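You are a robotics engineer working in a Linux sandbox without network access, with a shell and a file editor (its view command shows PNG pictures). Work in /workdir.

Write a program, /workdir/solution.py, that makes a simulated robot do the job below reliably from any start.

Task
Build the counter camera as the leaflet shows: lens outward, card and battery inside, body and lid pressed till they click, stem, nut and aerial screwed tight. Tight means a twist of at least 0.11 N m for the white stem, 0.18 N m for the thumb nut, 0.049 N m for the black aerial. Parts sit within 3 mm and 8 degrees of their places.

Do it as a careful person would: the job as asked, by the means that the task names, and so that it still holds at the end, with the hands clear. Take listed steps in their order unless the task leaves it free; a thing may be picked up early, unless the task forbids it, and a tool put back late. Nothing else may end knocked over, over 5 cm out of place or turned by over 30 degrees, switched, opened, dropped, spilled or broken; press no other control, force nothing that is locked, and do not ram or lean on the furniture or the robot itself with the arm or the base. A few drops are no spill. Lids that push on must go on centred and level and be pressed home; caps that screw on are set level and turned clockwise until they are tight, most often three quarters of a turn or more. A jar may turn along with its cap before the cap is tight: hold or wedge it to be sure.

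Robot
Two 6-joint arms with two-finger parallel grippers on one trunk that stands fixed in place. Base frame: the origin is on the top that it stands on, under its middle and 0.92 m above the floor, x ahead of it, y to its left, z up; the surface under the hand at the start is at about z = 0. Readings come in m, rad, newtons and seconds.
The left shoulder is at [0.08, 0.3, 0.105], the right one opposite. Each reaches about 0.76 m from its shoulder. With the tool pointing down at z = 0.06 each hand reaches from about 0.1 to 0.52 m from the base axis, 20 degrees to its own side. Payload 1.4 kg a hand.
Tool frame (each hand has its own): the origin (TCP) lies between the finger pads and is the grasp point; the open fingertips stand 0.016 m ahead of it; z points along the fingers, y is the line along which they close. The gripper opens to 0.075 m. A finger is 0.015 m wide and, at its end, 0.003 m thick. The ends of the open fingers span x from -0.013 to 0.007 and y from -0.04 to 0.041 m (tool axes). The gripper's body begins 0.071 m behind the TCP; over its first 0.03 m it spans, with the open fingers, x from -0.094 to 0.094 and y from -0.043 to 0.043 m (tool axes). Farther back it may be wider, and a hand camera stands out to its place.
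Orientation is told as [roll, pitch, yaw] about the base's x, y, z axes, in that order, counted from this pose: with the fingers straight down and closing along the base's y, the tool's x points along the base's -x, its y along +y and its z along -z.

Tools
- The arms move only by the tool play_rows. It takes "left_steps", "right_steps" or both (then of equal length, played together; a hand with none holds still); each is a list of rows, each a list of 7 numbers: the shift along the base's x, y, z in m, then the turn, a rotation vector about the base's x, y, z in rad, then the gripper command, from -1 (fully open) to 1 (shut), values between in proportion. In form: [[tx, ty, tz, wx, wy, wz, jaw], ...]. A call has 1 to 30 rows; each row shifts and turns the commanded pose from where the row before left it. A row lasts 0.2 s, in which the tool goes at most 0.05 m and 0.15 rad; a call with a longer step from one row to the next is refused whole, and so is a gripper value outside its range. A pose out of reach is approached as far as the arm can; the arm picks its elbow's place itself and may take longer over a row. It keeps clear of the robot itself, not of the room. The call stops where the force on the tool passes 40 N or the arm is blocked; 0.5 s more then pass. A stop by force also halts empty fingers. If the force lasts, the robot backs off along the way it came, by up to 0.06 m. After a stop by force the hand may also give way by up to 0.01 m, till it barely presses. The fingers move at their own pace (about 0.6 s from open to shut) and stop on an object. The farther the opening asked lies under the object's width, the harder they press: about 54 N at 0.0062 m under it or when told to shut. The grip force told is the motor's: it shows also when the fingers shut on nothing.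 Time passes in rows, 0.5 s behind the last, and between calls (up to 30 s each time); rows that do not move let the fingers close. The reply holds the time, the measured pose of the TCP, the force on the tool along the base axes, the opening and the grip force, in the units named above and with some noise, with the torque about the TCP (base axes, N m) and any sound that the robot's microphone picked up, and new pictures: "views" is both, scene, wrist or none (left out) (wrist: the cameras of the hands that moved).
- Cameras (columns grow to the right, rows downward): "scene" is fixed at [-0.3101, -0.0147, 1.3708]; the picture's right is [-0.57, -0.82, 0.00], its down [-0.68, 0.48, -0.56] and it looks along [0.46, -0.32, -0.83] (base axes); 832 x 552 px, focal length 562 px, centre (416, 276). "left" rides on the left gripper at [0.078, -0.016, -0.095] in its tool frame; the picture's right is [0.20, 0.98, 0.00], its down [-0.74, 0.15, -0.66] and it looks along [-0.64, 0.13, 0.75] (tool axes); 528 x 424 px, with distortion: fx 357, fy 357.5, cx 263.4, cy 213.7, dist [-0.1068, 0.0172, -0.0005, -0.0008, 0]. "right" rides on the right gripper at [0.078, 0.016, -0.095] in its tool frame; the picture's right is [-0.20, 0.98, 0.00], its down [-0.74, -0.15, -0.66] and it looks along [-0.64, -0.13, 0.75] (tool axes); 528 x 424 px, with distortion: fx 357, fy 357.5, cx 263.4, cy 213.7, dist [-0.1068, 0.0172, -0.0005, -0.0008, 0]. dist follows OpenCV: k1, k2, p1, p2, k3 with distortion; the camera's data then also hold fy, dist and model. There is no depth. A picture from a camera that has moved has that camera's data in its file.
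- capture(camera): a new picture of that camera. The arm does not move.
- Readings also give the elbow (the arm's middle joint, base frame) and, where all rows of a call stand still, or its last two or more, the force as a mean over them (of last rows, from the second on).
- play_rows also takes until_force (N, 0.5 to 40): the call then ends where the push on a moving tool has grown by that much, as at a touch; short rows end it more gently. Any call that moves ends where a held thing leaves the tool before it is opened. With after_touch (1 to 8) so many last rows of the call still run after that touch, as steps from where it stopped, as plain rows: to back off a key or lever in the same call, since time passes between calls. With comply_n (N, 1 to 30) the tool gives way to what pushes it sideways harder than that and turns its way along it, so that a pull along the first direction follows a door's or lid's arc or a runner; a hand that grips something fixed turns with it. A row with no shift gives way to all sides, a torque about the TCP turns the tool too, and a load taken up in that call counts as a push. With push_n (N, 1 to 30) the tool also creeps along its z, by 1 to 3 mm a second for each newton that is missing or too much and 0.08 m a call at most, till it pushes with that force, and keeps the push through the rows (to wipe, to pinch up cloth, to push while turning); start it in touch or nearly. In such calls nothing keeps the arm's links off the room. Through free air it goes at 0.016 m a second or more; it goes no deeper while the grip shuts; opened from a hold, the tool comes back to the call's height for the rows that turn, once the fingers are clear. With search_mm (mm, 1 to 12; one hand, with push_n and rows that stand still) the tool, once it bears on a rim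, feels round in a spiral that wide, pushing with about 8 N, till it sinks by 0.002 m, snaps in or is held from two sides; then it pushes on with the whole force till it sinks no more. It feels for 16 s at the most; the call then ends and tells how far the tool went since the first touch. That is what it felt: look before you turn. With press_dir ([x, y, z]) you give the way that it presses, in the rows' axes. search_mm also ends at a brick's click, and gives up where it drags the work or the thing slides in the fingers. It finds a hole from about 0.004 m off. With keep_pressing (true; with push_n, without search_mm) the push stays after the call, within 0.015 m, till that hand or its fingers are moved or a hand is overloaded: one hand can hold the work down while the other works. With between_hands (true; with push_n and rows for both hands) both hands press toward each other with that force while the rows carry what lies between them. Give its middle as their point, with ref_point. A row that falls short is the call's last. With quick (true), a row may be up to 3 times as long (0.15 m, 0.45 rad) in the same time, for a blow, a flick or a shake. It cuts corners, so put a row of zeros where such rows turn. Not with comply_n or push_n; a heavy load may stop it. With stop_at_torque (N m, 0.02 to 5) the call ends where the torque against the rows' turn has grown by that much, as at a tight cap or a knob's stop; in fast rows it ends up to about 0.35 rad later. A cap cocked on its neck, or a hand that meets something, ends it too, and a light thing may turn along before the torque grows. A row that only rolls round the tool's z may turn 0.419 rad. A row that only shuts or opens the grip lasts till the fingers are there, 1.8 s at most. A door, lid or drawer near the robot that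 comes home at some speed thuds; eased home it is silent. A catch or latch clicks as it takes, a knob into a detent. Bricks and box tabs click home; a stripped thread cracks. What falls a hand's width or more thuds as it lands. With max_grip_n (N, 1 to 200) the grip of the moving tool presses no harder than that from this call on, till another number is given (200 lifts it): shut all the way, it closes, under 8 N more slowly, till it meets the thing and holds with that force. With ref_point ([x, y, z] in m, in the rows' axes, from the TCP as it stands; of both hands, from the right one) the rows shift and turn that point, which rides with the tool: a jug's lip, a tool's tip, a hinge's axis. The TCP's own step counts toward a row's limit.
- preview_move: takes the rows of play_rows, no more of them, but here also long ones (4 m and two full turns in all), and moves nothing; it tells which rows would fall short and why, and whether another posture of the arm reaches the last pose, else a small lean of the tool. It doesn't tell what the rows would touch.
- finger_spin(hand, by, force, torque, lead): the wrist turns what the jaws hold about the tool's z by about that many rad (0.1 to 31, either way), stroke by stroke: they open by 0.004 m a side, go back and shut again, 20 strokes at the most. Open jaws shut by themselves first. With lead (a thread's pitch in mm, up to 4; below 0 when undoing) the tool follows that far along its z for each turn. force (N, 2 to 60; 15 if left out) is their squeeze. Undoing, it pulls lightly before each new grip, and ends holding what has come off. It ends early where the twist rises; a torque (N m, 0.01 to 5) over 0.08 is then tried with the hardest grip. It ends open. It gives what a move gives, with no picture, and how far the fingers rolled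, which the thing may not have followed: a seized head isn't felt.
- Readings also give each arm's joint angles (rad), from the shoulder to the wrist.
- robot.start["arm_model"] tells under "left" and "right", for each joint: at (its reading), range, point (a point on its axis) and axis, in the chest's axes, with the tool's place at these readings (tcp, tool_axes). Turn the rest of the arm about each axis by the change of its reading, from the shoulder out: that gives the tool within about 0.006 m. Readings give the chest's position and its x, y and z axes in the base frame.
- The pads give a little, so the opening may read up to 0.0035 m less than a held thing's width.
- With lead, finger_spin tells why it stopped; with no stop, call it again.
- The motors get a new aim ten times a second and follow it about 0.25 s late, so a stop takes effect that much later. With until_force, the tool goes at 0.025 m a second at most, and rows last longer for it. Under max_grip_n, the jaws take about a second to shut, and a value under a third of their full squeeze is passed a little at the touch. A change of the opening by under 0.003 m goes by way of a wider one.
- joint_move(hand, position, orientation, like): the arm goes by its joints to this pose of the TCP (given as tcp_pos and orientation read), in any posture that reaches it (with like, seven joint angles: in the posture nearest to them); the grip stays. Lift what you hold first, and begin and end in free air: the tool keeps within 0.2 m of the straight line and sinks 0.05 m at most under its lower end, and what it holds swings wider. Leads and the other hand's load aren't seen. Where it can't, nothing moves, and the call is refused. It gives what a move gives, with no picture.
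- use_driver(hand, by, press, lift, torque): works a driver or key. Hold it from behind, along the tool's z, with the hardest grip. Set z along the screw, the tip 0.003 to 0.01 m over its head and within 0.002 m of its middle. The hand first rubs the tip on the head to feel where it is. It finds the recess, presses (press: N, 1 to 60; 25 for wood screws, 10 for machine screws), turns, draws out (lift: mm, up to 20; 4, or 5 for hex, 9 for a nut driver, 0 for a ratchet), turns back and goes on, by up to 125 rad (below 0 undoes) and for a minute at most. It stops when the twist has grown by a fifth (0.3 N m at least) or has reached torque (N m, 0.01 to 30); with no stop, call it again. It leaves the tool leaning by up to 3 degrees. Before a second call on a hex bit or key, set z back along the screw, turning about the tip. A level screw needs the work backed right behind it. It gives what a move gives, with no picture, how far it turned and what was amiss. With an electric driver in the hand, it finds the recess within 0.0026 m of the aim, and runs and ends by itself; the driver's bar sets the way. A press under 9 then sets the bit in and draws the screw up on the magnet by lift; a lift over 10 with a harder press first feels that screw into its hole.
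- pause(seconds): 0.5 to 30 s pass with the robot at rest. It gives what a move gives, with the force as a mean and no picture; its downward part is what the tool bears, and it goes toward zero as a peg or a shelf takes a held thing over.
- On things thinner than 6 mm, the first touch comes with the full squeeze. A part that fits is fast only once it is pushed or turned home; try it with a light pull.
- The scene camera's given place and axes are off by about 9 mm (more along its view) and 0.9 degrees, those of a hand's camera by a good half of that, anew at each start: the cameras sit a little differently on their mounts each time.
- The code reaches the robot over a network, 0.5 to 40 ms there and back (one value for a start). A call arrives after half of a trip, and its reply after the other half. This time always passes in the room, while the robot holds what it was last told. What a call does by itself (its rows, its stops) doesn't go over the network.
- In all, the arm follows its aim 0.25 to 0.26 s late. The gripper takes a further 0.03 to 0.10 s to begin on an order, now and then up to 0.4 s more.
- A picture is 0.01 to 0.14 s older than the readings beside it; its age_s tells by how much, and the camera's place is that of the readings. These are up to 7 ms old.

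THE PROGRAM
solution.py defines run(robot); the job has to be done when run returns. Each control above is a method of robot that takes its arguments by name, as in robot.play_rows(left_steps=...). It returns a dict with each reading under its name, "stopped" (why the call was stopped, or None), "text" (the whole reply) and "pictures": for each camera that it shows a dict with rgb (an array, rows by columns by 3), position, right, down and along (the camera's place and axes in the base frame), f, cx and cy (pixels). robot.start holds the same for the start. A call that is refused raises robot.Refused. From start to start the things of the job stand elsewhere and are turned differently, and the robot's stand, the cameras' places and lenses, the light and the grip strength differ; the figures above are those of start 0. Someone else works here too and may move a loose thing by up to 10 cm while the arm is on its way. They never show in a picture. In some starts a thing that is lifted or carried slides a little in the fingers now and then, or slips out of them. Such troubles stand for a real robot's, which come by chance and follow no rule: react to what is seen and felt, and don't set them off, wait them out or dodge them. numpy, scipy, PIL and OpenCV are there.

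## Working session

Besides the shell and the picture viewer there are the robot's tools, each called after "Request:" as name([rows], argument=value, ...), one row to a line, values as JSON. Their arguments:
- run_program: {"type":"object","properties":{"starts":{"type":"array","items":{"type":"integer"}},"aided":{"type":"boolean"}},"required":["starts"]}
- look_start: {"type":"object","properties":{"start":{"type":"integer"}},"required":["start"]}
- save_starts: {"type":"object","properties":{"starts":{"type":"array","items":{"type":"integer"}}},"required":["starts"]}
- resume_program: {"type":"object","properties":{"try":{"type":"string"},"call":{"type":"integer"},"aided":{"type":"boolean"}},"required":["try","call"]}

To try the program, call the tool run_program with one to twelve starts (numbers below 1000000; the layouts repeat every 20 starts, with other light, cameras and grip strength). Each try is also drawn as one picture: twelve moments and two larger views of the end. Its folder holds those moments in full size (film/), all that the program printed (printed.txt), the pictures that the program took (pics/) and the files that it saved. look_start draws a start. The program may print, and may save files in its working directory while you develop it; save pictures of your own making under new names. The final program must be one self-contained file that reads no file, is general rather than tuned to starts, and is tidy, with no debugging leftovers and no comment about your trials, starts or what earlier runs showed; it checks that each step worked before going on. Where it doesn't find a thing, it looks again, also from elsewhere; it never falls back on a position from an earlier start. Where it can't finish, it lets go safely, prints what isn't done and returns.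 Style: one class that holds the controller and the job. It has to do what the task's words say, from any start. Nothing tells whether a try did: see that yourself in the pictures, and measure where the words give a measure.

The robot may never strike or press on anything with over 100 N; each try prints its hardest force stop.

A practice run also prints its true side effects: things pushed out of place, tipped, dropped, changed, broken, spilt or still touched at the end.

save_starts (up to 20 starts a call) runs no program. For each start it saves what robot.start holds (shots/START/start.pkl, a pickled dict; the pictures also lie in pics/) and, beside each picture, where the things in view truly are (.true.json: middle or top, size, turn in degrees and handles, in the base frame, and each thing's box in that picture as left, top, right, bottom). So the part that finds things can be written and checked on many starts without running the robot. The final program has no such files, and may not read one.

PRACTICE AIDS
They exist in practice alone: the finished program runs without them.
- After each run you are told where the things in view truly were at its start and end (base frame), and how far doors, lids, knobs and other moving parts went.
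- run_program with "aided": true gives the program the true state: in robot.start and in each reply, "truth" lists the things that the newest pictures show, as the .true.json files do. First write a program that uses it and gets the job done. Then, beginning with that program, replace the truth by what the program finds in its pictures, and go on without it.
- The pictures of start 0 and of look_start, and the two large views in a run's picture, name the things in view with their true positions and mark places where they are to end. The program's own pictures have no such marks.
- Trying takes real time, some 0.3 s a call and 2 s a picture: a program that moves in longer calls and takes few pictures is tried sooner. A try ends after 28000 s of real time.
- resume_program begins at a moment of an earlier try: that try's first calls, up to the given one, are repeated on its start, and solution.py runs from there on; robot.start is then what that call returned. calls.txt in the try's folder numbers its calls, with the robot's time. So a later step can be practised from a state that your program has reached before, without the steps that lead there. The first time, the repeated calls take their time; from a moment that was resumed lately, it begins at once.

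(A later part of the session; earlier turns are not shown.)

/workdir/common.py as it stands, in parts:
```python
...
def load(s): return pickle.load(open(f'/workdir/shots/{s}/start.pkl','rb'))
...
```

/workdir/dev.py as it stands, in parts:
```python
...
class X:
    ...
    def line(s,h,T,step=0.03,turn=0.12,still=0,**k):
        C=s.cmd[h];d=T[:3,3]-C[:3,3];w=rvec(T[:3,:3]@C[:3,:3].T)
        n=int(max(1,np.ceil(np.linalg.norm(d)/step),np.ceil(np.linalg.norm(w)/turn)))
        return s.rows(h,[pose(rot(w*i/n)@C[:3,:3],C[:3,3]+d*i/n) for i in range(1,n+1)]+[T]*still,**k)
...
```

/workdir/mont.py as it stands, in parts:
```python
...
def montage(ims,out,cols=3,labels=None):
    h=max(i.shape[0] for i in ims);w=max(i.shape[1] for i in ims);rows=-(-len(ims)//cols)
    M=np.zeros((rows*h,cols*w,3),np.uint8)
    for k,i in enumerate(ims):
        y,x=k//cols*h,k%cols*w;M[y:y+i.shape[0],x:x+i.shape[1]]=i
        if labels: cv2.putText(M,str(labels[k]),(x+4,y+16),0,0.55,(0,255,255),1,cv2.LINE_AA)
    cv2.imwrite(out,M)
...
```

Request:
run_program(starts=[0,8,9,12,16,23], aided=true)

```text
start 0: the program ran to its end; ended at 312 s after 98 calls; force stops 0; side effects: none; picture: runs/005_start0/film.png
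truly, at the start (base frame, m): round black foot middle [0.399, 0.032, 0.017], turned -63.0 degrees; grey arm middle [0.355, 0.307, 0.007], turned -98.0 degrees; red memory card middle [0.264, -0.184, 0.024], turned -98.0 degrees; orange battery middle [0.255, 0.074, 0.029], turned 33.0 degrees; white stem middle [0.438, 0.224, 0.059], turned -90.0 degrees; thumb nut middle [0.221, -0.046, 0.008], turned 156.0 degrees; white camera body middle [0.414, -0.125, 0.036], turned -98.0 degrees; grey lid middle [0.141, -0.076, 0.012], turned 108.0 degrees; black aerial middle [0.438, 0.164, 0.052], turned -90.0 degrees; blue parts board middle [0.353, 0.195, 0.01], turned -90.0 degrees; blue parts block middle [0.289, -0.188, 0.01], turned -98.0 degrees; green tray middle [0.527, -0.387, 0.008], turned -90.0 degrees; small green bag middle [0.298, -0.47, 0.049], its own corners [[0.194, -0.388, 0.049], [0.184, -0.538, 0.049], [0.384, -0.551, 0.048], [0.394, -0.401, 0.048]], 100% lying open; small red bag middle [0.296, -0.467, 0.045], its own corners [[0.187, -0.392, 0.044], [0.186, -0.542, 0.045], [0.386, -0.542, 0.044], [0.387, -0.392, 0.044]], 100% lying open; small red bag middle [0.297, -0.469, 0.041], its own corners [[0.187, -0.394, 0.041], [0.188, -0.544, 0.041], [0.388, -0.544, 0.04], [0.387, -0.394, 0.04]], 100% lying open; small blue bag middle [0.294, -0.468, 0.037], its own corners [[0.185, -0.394, 0.037], [0.185, -0.544, 0.036], [0.385, -0.543, 0.036], [0.385, -0.393, 0.036]], 100% lying open
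truly, at the end (base frame, m): round black foot middle [0.399, 0.032, 0.017], turned -63.0 degrees; grey arm middle [0.355, 0.307, 0.007], turned -98.0 degrees; red memory card middle [0.264, -0.184, 0.024], turned -98.0 degrees; orange battery middle [0.255, 0.074, 0.029], turned 33.0 degrees; white stem middle [0.438, 0.224, 0.059], turned -90.0 degrees; thumb nut middle [0.221, -0.046, 0.008], turned 156.0 degrees; white camera body middle [0.414, -0.125, 0.036], turned -98.0 degrees; grey lid middle [0.141, -0.076, 0.012], turned 108.0 degrees; black aerial middle [0.438, 0.164, 0.052], turned -90.0 degrees; small green bag middle [0.298, -0.47, 0.049], its own corners [[0.194, -0.388, 0.049], [0.184, -0.538, 0.049], [0.384, -0.551, 0.048], [0.394, -0.401, 0.048]], 100% lying open; small red bag middle [0.294, -0.481, 0.051], its own corners [[0.19, -0.398, 0.051], [0.179, -0.547, 0.051], [0.379, -0.562, 0.05], [0.389, -0.412, 0.051]], 100% lying open; small red bag middle [0.296, -0.467, 0.045], its own corners [[0.187, -0.392, 0.044], [0.186, -0.542, 0.045], [0.386, -0.542, 0.044], [0.387, -0.392, 0.044]], 100% lying open; small blue bag middle [0.296, -0.48, 0.047], its own corners [[0.19, -0.4, 0.047], [0.183, -0.55, 0.047], [0.383, -0.559, 0.046], [0.39, -0.409, 0.046]], 100% lying open; small green bag middle [0.296, -0.48, 0.043], its own corners [[0.18, -0.415, 0.043], [0.193, -0.564, 0.042], [0.392, -0.548, 0.042], [0.38, -0.398, 0.042]], 100% lying open; small blue bag middle [0.294, -0.468, 0.037], its own corners [[0.185, -0.394, 0.037], [0.185, -0.544, 0.036], [0.385, -0.543, 0.036], [0.385, -0.393, 0.036]], 100% lying open; small blue bag middle [0.294, -0.481, 0.039], its own corners [[0.189, -0.399, 0.039], [0.18, -0.549, 0.038], [0.379, -0.562, 0.038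], [0.389, -0.412, 0.038]], 100% lying open
truly, parts that move: spares drawer slides from 0 (shut) to 250 (open) mm: 0 at the start, 0 to 0 on the way, 0 at the end; stationery drawer slides from 0 (shut) to 250 (open) mm: 0 at the start, 0 to 0 on the way, 0 at the end

start 8: the program ran to its end; ended at 308 s after 99 calls; force stops 0; side effects: none; picture: runs/005_start8/film.png
truly, at the start (base frame, m): round black foot middle [0.195, 0.018, 0.017], turned -160.0 degrees; grey arm middle [0.371, 0.116, 0.013], turned 1.0 degrees; red memory card middle [0.229, -0.207, 0.024], turned -77.0 degrees; orange battery middle [0.345, -0.03, 0.029], turned 30.0 degrees; white stem middle [0.447, 0.229, 0.059], turned -85.0 degrees; thumb nut middle [0.528, 0.319, 0.008], turned -129.0 degrees; white camera body middle [0.456, -0.095, 0.036], turned -132.0 degrees; grey lid middle [0.328, -0.099, 0.012], turned -134.0 degrees; black aerial middle [0.452, 0.169, 0.052], turned -85.0 degrees; blue parts board middle [0.365, 0.192, 0.01], turned -85.0 degrees; green tray middle [0.527, -0.387, 0.008], turned -90.0 degrees; blue parts block middle [0.254, -0.201, 0.01], turned -77.0 degrees; small green bag middle [0.298, -0.47, 0.049], its own corners [[0.194, -0.388, 0.049], [0.184, -0.538, 0.049], [0.384, -0.551, 0.048], [0.394, -0.401, 0.048]], 100% lying open; small red bag middle [0.296, -0.467, 0.045], its own corners [[0.187, -0.392, 0.044], [0.186, -0.542, 0.045], [0.386, -0.542, 0.044], [0.387, -0.392, 0.044]], 100% lying open; small red bag middle [0.297, -0.469, 0.041], its own corners [[0.187, -0.394, 0.041], [0.188, -0.544, 0.041], [0.388, -0.544, 0.04], [0.387, -0.394, 0.04]], 100% lying open; small blue bag middle [0.294, -0.468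, 0.037], its own corners [[0.185, -0.394, 0.037], [0.185, -0.544, 0.036], [0.385, -0.543, 0.036], [0.385, -0.393, 0.036]], 100% lying open
truly, at the end (base frame, m): round black foot middle [0.195, 0.018, 0.017], turned -160.0 degrees; grey arm middle [0.371, 0.116, 0.013], turned 1.0 degrees; red memory card middle [0.229, -0.207, 0.024], turned -77.0 degrees; orange battery middle [0.345, -0.03, 0.029], turned 30.0 degrees; white stem middle [0.447, 0.229, 0.059], turned -85.0 degrees; thumb nut middle [0.528, 0.319, 0.008], turned -129.0 degrees; white camera body middle [0.456, -0.095, 0.036], turned -132.0 degrees; grey lid middle [0.328, -0.099, 0.012], turned -134.0 degrees; black aerial middle [0.452, 0.169, 0.052], turned -85.0 degrees; small green bag middle [0.298, -0.47, 0.049], its own corners [[0.194, -0.388, 0.049], [0.184, -0.538, 0.049], [0.384, -0.551, 0.048], [0.394, -0.401, 0.048]], 100% lying open; small red bag middle [0.294, -0.481, 0.051], its own corners [[0.19, -0.398, 0.051], [0.179, -0.547, 0.051], [0.379, -0.562, 0.05], [0.389, -0.412, 0.051]], 100% lying open; small red bag middle [0.296, -0.467, 0.045], its own corners [[0.187, -0.392, 0.044], [0.186, -0.542, 0.045], [0.386, -0.542, 0.044], [0.387, -0.392, 0.044]], 100% lying open; small blue bag middle [0.296, -0.48, 0.047], its own corners [[0.19, -0.4, 0.047], [0.183, -0.55, 0.047], [0.383, -0.559, 0.046], [0.39, -0.409, 0.046]], 100% lying open; small green bag middle [0.296, -0.48, 0.043], its own corners [[0.18, -0.415, 0.043], [0.193, -0.564, 0.042], [0.392, -0.548, 0.042], [0.38, -0.398, 0.042]], 100% lying open; small blue bag middle [0.294, -0.468, 0.037], its own corners [[0.185, -0.394, 0.037], [0.185, -0.544, 0.036], [0.385, -0.543, 0.036], [0.385, -0.393, 0.036]], 100%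 lying open; small blue bag middle [0.294, -0.481, 0.039], its own corners [[0.189, -0.399, 0.039], [0.18, -0.549, 0.038], [0.379, -0.562, 0.038], [0.389, -0.412, 0.038]], 100% lying open
truly, parts that move: spares drawer slides from 0 (shut) to 250 (open) mm: 0 at the start, 0 to 0 on the way, 0 at the end; stationery drawer slides from 0 (shut) to 250 (open) mm: 0 at the start, 0 to 0 on the way, 0 at the end

start 9: the program ran to its end; ended at 343 s after 100 calls; force stops 0; side effects: none; picture: runs/005_start9/film.png
truly, at the start (base frame, m): round black foot middle [0.153, -0.034, 0.017], turned 30.0 degrees; grey arm middle [0.26, 0.227, 0.023], turned 126.0 degrees; red memory card middle [0.191, -0.193, 0.024], turned -95.0 degrees; orange battery middle [0.275, -0.11, 0.029], turned 70.0 degrees; white stem middle [0.394, 0.26, 0.059], turned -74.0 degrees; thumb nut middle [0.368, 0.163, 0.016], turned 77.0 degrees; white camera body middle [0.391, -0.212, 0.036], turned 68.0 degrees; grey lid middle [0.409, -0.075, 0.012], turned -13.0 degrees; black aerial middle [0.411, 0.202, 0.052], turned -74.0 degrees; green tray middle [0.477, -0.387, 0.008], turned -90.0 degrees; blue parts board middle [0.321, 0.207, 0.01], turned -74.0 degrees; blue parts block middle [0.216, -0.195, 0.01], turned -95.0 degrees; small green bag middle [0.248, -0.47, 0.049], its own corners [[0.144, -0.388, 0.049], [0.134, -0.538, 0.049], [0.334, -0.551, 0.048], [0.344, -0.401, 0.048]], 100% lying open; small red bag middle [0.246, -0.467, 0.045], its own corners [[0.137, -0.392, 0.044], [0.136, -0.542, 0.045], [0.336, -0.542, 0.044], [0.337, -0.392, 0.044]], 100% lying open; small red bag middle [0.247, -0.469, 0.041], its own corners [[0.137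, -0.394, 0.041], [0.138, -0.544, 0.041], [0.338, -0.544, 0.04], [0.337, -0.394, 0.04]], 100% lying open; small blue bag middle [0.244, -0.468, 0.037], its own corners [[0.135, -0.394, 0.037], [0.135, -0.544, 0.036], [0.335, -0.543, 0.036], [0.335, -0.393, 0.036]], 100% lying open
truly, at the end (base frame, m): round black foot middle [0.153, -0.034, 0.017], turned 30.0 degrees; grey arm middle [0.26, 0.227, 0.023], turned 126.0 degrees; red memory card middle [0.191, -0.193, 0.024], turned -95.0 degrees; orange battery middle [0.275, -0.11, 0.029], turned 70.0 degrees; white stem middle [0.394, 0.26, 0.059], turned -74.0 degrees; thumb nut middle [0.368, 0.163, 0.016], turned 77.0 degrees; white camera body middle [0.391, -0.212, 0.036], turned 68.0 degrees; grey lid middle [0.409, -0.075, 0.012], turned -13.0 degrees; black aerial middle [0.411, 0.202, 0.052], turned -74.0 degrees; small green bag middle [0.248, -0.47, 0.049], its own corners [[0.144, -0.388, 0.049], [0.134, -0.538, 0.049], [0.334, -0.551, 0.048], [0.344, -0.401, 0.048]], 100% lying open; small red bag middle [0.246, -0.467, 0.045], its own corners [[0.137, -0.392, 0.044], [0.136, -0.542, 0.045], [0.336, -0.542, 0.044], [0.337, -0.392, 0.044]], 100% lying open; small red bag middle [0.244, -0.481, 0.051], its own corners [[0.14, -0.398, 0.051], [0.129, -0.547, 0.051], [0.329, -0.562, 0.05], [0.339, -0.412, 0.051]], 100% lying open; small green bag middle [0.246, -0.48, 0.043], its own corners [[0.13, -0.415, 0.043], [0.143, -0.564, 0.042], [0.342, -0.548, 0.042], [0.33, -0.398, 0.042]], 100% lying open; small blue bag middle [0.244, -0.468, 0.037], its own corners [[0.135, -0.394, 0.037], [0.135, -0.544, 0.036], [0.335, -0.543, 0.036], [0.335, -0.393, 0.036]], 100% lying open; small blue bag middle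 [0.244, -0.481, 0.039], its own corners [[0.139, -0.399, 0.039], [0.13, -0.549, 0.038], [0.329, -0.562, 0.038], [0.339, -0.412, 0.038]], 100% lying open; small red bag middle [0.243, -0.465, 0.033], its own corners [[0.128, -0.399, 0.032], [0.139, -0.548, 0.032], [0.339, -0.533, 0.032], [0.327, -0.384, 0.032]], 100% lying open
truly, parts that move: spares drawer slides from 0 (shut) to 250 (open) mm: 0 at the start, 0 to 0 on the way, 0 at the end; stationery drawer slides from 0 (shut) to 250 (open) mm: 0 at the start, 0 to 0 on the way, 0 at the end

start 12: the program ran to its end; ended at 338 s after 101 calls; force stops 0; side effects: none; picture: runs/005_start12/film.png
truly, at the start (base frame, m): round black foot middle [0.33, 0.012, 0.017], turned -70.0 degrees; grey arm middle [0.361, 0.221, 0.015], turned 174.0 degrees; red memory card middle [0.158, -0.07, 0.024], turned -90.0 degrees; white stem middle [0.46, 0.243, 0.059], turned -87.0 degrees; thumb nut middle [0.217, 0.156, 0.008], turned -98.0 degrees; white camera body middle [0.471, -0.118, 0.036], turned 97.0 degrees; grey lid middle [0.151, 0.081, 0.012], turned 180.0 degrees; black aerial middle [0.463, 0.183, 0.052], turned -87.0 degrees; blue parts board middle [0.376, 0.209, 0.01], turned -87.0 degrees; green tray middle [0.527, -0.387, 0.008], turned -90.0 degrees; small green bag middle [0.298, -0.47, 0.049], its own corners [[0.194, -0.388, 0.049], [0.184, -0.538, 0.049], [0.384, -0.551, 0.048], [0.394, -0.401, 0.048]], 100% lying open; small red bag middle [0.296, -0.467, 0.045], its own corners [[0.187, -0.392, 0.044], [0.186, -0.542, 0.045], [0.386, -0.542, 0.044], [0.387, -0.392, 0.044]], 100% lying open; small red bag middle [0.297, -0.469, 0.041], its own corners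 [[0.187, -0.394, 0.041], [0.188, -0.544, 0.041], [0.388, -0.544, 0.04], [0.387, -0.394, 0.04]], 100% lying open; small blue bag middle [0.294, -0.468, 0.037], its own corners [[0.185, -0.394, 0.037], [0.185, -0.544, 0.036], [0.385, -0.543, 0.036], [0.385, -0.393, 0.036]], 100% lying open; small red bag middle [0.293, -0.465, 0.033], its own corners [[0.178, -0.399, 0.032], [0.189, -0.548, 0.032], [0.389, -0.533, 0.032], [0.377, -0.384, 0.032]], 100% lying open; small red bag middle [0.294, -0.481, 0.051], its own corners [[0.19, -0.398, 0.051], [0.179, -0.547, 0.051], [0.379, -0.562, 0.05], [0.389, -0.412, 0.051]], 100% lying open
truly, at the end (base frame, m): round black foot middle [0.33, 0.012, 0.017], turned -70.0 degrees; grey arm middle [0.361, 0.221, 0.015], turned 174.0 degrees; red memory card middle [0.158, -0.07, 0.024], turned -90.0 degrees; white stem middle [0.46, 0.243, 0.059], turned -87.0 degrees; thumb nut middle [0.217, 0.156, 0.008], turned -98.0 degrees; white camera body middle [0.471, -0.118, 0.036], turned 97.0 degrees; grey lid middle [0.151, 0.081, 0.012], turned 180.0 degrees; black aerial middle [0.463, 0.183, 0.052], turned -87.0 degrees; small green bag middle [0.298, -0.47, 0.049], its own corners [[0.194, -0.388, 0.049], [0.184, -0.538, 0.049], [0.384, -0.551, 0.048], [0.394, -0.401, 0.048]], 100% lying open; small red bag middle [0.294, -0.481, 0.051], its own corners [[0.19, -0.398, 0.051], [0.179, -0.547, 0.051], [0.379, -0.562, 0.05], [0.389, -0.412, 0.051]], 100% lying open; small red bag middle [0.296, -0.467, 0.045], its own corners [[0.187, -0.392, 0.044], [0.186, -0.542, 0.045], [0.386, -0.542, 0.044], [0.387, -0.392, 0.044]], 100% lying open; small blue bag middle [0.296, -0.48, 0.047], its own corners [[0.19, -0.4, 0.047],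 [0.183, -0.55, 0.047], [0.383, -0.559, 0.046], [0.39, -0.409, 0.046]], 100% lying open; small green bag middle [0.296, -0.48, 0.043], its own corners [[0.18, -0.415, 0.043], [0.193, -0.564, 0.042], [0.392, -0.548, 0.042], [0.38, -0.398, 0.042]], 100% lying open; small blue bag middle [0.294, -0.468, 0.037], its own corners [[0.185, -0.394, 0.037], [0.185, -0.544, 0.036], [0.385, -0.543, 0.036], [0.385, -0.393, 0.036]], 100% lying open; small blue bag middle [0.294, -0.481, 0.039], its own corners [[0.189, -0.399, 0.039], [0.18, -0.549, 0.038], [0.379, -0.562, 0.038], [0.389, -0.412, 0.038]], 100% lying open; small red bag middle [0.293, -0.465, 0.033], its own corners [[0.178, -0.399, 0.032], [0.189, -0.548, 0.032], [0.389, -0.533, 0.032], [0.377, -0.384, 0.032]], 100% lying open
truly, parts that move: spares drawer slides from 0 (shut) to 250 (open) mm: 0 at the start, 0 to 0 on the way, 0 at the end; stationery drawer slides from 0 (shut) to 250 (open) mm: 0 at the start, 0 to 0 on the way, 0 at the end

start 16: the program crashed; ended at 268 s after 83 calls; force stops 0; side effects: none; picture: runs/005_start16/film.png
truly, at the start (base frame, m): round black foot middle [0.335, 0.026, 0.017], turned -92.0 degrees; grey arm middle [0.272, 0.186, 0.023], turned 64.0 degrees; red memory card middle [0.278, -0.238, 0.024], turned -78.0 degrees; orange battery middle [0.116, -0.11, 0.029], turned -96.0 degrees; white stem middle [0.404, 0.259, 0.059], turned -74.0 degrees; thumb nut middle [0.506, 0.22, 0.008], turned -108.0 degrees; white camera body middle [0.427, -0.096, 0.036], turned -61.0 degrees; grey lid middle [0.217, 0.052, 0.012], turned -60.0 degrees; black aerial middle [0.42, 0.201, 0.052], turned -74.0 degrees; blue parts block middle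 [0.303, -0.233, 0.01], turned -78.0 degrees; blue parts board middle [0.33, 0.206, 0.01], turned -74.0 degrees; green tray middle [0.527, -0.387, 0.008], turned -90.0 degrees; small green bag middle [0.298, -0.47, 0.049], its own corners [[0.194, -0.388, 0.049], [0.184, -0.538, 0.049], [0.384, -0.551, 0.048], [0.394, -0.401, 0.048]], 100% lying open; small red bag middle [0.296, -0.467, 0.045], its own corners [[0.187, -0.392, 0.044], [0.186, -0.542, 0.045], [0.386, -0.542, 0.044], [0.387, -0.392, 0.044]], 100% lying open; small red bag middle [0.297, -0.469, 0.041], its own corners [[0.187, -0.394, 0.041], [0.188, -0.544, 0.041], [0.388, -0.544, 0.04], [0.387, -0.394, 0.04]], 100% lying open; small blue bag middle [0.294, -0.468, 0.037], its own corners [[0.185, -0.394, 0.037], [0.185, -0.544, 0.036], [0.385, -0.543, 0.036], [0.385, -0.393, 0.036]], 100% lying open
truly, at the end (base frame, m): round black foot middle [0.335, 0.026, 0.017], turned -92.0 degrees; grey arm middle [0.272, 0.186, 0.023], turned 64.0 degrees; red memory card middle [0.278, -0.238, 0.024], turned -78.0 degrees; orange battery middle [0.116, -0.11, 0.029], turned -96.0 degrees; white stem middle [0.404, 0.259, 0.059], turned -74.0 degrees; thumb nut middle [0.506, 0.22, 0.008], turned -108.0 degrees; white camera body middle [0.427, -0.096, 0.036], turned -61.0 degrees; grey lid middle [0.217, 0.052, 0.012], turned -60.0 degrees; black aerial middle [0.42, 0.201, 0.052], turned -74.0 degrees; blue parts block middle [0.303, -0.233, 0.01], turned -78.0 degrees; stationery drawer middle [0.042, -0.365, -0.092], slid to 0.0 (shut 0.0, open 0.25); blue parts board middle [0.33, 0.206, 0.01], turned -74.0 degrees; small red bag middle [0.296, -0.467, 0.045], its own corners [[0.187, -0.392, 0.044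], [0.186, -0.542, 0.045], [0.386, -0.542, 0.044], [0.387, -0.392, 0.044]], 100% lying open; small green bag middle [0.298, -0.47, 0.049], its own corners [[0.194, -0.388, 0.049], [0.184, -0.538, 0.049], [0.384, -0.551, 0.048], [0.394, -0.401, 0.048]], 100% lying open; small red bag middle [0.294, -0.481, 0.051], its own corners [[0.19, -0.398, 0.051], [0.179, -0.547, 0.051], [0.379, -0.562, 0.05], [0.389, -0.412, 0.051]], 100% lying open; small green bag middle [0.296, -0.48, 0.043], its own corners [[0.18, -0.415, 0.043], [0.193, -0.564, 0.042], [0.392, -0.548, 0.042], [0.38, -0.398, 0.042]], 100% lying open
truly, parts that move: spares drawer slides from 0 (shut) to 250 (open) mm: 0 at the start, 0 to 0 on the way, 0 at the end; stationery drawer slides from 0 (shut) to 250 (open) mm: 0 at the start, 0 to 0 on the way, 0 at the end
Traceback (most recent call last):
  File "solution.py", line 30, in run
    x.joints(h,q,still=2,views='wrist');n+=1;say('look',name)
    ~~~~~~~~^^^^^^^^^^^^^^^^^^^^^^^^^^^
  File "/workdir/dev.py", line 54, in joints
    return s.rows(h,P[1:]+[P[-1]]*still,**k)
           ~~~~~~^^^^^^^^^^^^^^^^^^^^^^^^^^^
  File "/workdir/dev.py", line 42, in rows
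    if 'until_force' not in k: raise RuntimeError(r['text'])
                               ^^^^^^^^^^^^^^^^^^^^^^^^^^^^^
RuntimeError: t: 267.8
left_tcp_pos: [0.3011, 0.3977, 0.2396]
left_orientation: [-0.005, -0.501, 0.396]
left_contact_force: [0.3, -1.0, 0.3]
left_torque: [-0.01, 0.0, -0.02]
left_width: 0.075
left_gripper_force: 0.1
left_joint angles: [-0.386, -0.243, 0.0, 1.6, 1.283, 1.571, 0.009]
left_elbow: [0.019, 0.2854, 0.3634]
right_tcp_pos: [0.0949, -0.2027, 0.1376]
right_orientation: [-0.018, -0.539, 1.171]
right_contact_force: [0.6, 1.8, 7.7]
right_torque: [-1.4, 0.71, -0.17]
right_width: 0.0749
right_gripper_force: 0.1
right_joint angles: [1.325, -1.007, 0.0, 2.32, 1.297, 1.667, 0.131]
right_elbow: [0.0115, -0.4982, 0.2465]
right hand out of reach, approached as far as the arm can: row 22 (row 22: the arm would meet the robot's body; short by 0.002 m and 0.087 rad)
right joints allow a turn about the tool's z of: [0.873, 0.0]
chest position: [0.0, 0.0, 0.105]
chest axes: [[1.0, 0.0, 0.0], [0.0, 1.0, 0.0], [0.0, 0.0, 1.0]]

start 23: the program ran to its end; ended at 307 s after 98 calls; force stops 0; side effects: none; picture: runs/005_start23/film.png
truly, at the start (base frame, m): round black foot middle [0.169, -0.007, 0.017], turned 91.0 degrees; grey arm middle [0.409, -0.025, 0.007], turned 89.0 degrees; red memory card middle [0.196, -0.137, 0.024], turned -93.0 degrees; orange battery middle [0.484, -0.176, 0.029], turned 105.0 degrees; white stem middle [0.404, 0.21, 0.059], turned -90.0 degrees; thumb nut middle [0.295, 0.295, 0.008], turned -108.0 degrees; white camera body middle [0.41, -0.151, 0.036], turned 65.0 degrees; grey lid middle [0.469, 0.049, 0.012], turned -166.0 degrees; black aerial middle [0.405, 0.15, 0.052], turned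 -90.0 degrees; blue parts board middle [0.32, 0.18, 0.01], turned -90.0 degrees; green tray middle [0.527, -0.387, 0.008], turned -90.0 degrees; small green bag middle [0.298, -0.47, 0.049], its own corners [[0.194, -0.388, 0.049], [0.184, -0.538, 0.049], [0.384, -0.551, 0.048], [0.394, -0.401, 0.048]], 100% lying open; small red bag middle [0.296, -0.467, 0.045], its own corners [[0.187, -0.392, 0.044], [0.186, -0.542, 0.045], [0.386, -0.542, 0.044], [0.387, -0.392, 0.044]], 100% lying open; small red bag middle [0.297, -0.469, 0.041], its own corners [[0.187, -0.394, 0.041], [0.188, -0.544, 0.041], [0.388, -0.544, 0.04], [0.387, -0.394, 0.04]], 100% lying open; small blue bag middle [0.294, -0.468, 0.037], its own corners [[0.185, -0.394, 0.037], [0.185, -0.544, 0.036], [0.385, -0.543, 0.036], [0.385, -0.393, 0.036]], 100% lying open; small red bag middle [0.293, -0.465, 0.033], its own corners [[0.178, -0.399, 0.032], [0.189, -0.548, 0.032], [0.389, -0.533, 0.032], [0.377, -0.384, 0.032]], 100% lying open
truly, at the end (base frame, m): round black foot middle [0.169, -0.007, 0.017], turned 91.0 degrees; grey arm middle [0.409, -0.025, 0.007], turned 89.0 degrees; red memory card middle [0.196, -0.137, 0.024], turned -93.0 degrees; orange battery middle [0.484, -0.176, 0.029], turned 105.0 degrees; white stem middle [0.404, 0.21, 0.059], turned -90.0 degrees; thumb nut middle [0.295, 0.295, 0.008], turned -108.0 degrees; white camera body middle [0.41, -0.151, 0.036], turned 65.0 degrees; grey lid middle [0.469, 0.049, 0.012], turned -166.0 degrees; black aerial middle [0.405, 0.15, 0.052], turned -90.0 degrees; small green bag middle [0.298, -0.47, 0.049], its own corners [[0.194, -0.388, 0.049], [0.184, -0.538, 0.049], [0.384, -0.551, 0.048], [0.394, -0.401, 0.048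]], 100% lying open; small red bag middle [0.294, -0.481, 0.051], its own corners [[0.19, -0.398, 0.051], [0.179, -0.547, 0.051], [0.379, -0.562, 0.05], [0.389, -0.412, 0.051]], 100% lying open; small red bag middle [0.296, -0.467, 0.045], its own corners [[0.187, -0.392, 0.044], [0.186, -0.542, 0.045], [0.386, -0.542, 0.044], [0.387, -0.392, 0.044]], 100% lying open; small blue bag middle [0.296, -0.48, 0.047], its own corners [[0.19, -0.4, 0.047], [0.183, -0.55, 0.047], [0.383, -0.559, 0.046], [0.39, -0.409, 0.046]], 100% lying open; small green bag middle [0.296, -0.48, 0.043], its own corners [[0.18, -0.415, 0.043], [0.193, -0.564, 0.042], [0.392, -0.548, 0.042], [0.38, -0.398, 0.042]], 100% lying open; small blue bag middle [0.294, -0.468, 0.037], its own corners [[0.185, -0.394, 0.037], [0.185, -0.544, 0.036], [0.385, -0.543, 0.036], [0.385, -0.393, 0.036]], 100% lying open; small blue bag middle [0.294, -0.481, 0.039], its own corners [[0.189, -0.399, 0.039], [0.18, -0.549, 0.038], [0.379, -0.562, 0.038], [0.389, -0.412, 0.038]], 100% lying open
truly, parts that move: spares drawer slides from 0 (shut) to 250 (open) mm: 0 at the start, 0 to 0 on the way, 0 at the end; stationery drawer slides from 0 (shut) to 250 (open) mm: 0 at the start, 0 to 0 on the way, 0 at the end
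```

```bash
cd /workdir; cat > zoom.py <<'E'
import cv2,numpy as np
def zoom(img,box,sc,gain=1.0,grid=20,rgb=False):
    x0,y0,x1,y1=box;c=img[max(y0,0):y1,max(x0,0):x1];x0=max(x0,0);y0=max(y0,0)
    if rgb:c=c[...,::-1]
    c=np.clip(255*(c/255.*gain)**(1 if gain<=1 else 0.9),0,255).astype(np.uint8)
    z=cv2.resize(c,None,fx=sc,fy=sc,interpolation=cv2.INTER_CUBIC)
    if grid:
        for x in range(-(-x0//grid)*grid,x1,grid):
            X=int((x-x0+.5)*sc);cv2.line(z,(X,0),(X,8),(0,255,255));cv2.putText(z,str(x),(X+2,20),0,.4,(0,255,255))
        for y in range(-(-y0//grid)*grid,y1,grid):
            Y=int((y-y0+.5)*sc);cv2.line(z,(0,Y),(8,Y),(0,255,255));cv2.putText(z,str(y),(10,Y+4),0,.4,(0,255,255))
    return z
E
python3 -c "
import pickle,cv2,numpy as np
from zoom import *; from mont import montage
L=pickle.load(open('runs/005_start0/log.pkl','rb'))
ims=[r['pictures']['left']['rgb'] for n,k,r in L if 'left' in r['pictures'] and r['left_width']>0.074]
m=np.median(ims,0).astype(np.uint8)
sd=np.std(np.array(ims,float),0).mean(2)
L=pickle.load(open('runs/004_start0/log.pkl','rb'))
c=[r['pictures']['left']['rgb'] for n,k,r in L if 'left' in r['pictures'] and r.get('left_width',1)<0.005]
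montage([zoom(ims[3],(0,100,528,424),2.8,1.6,rgb=True),zoom(c[0],(0,100,528,424),2.8,1.6,rgb=True)],'v/a.png',1)
"
```

```text
(no output)
```

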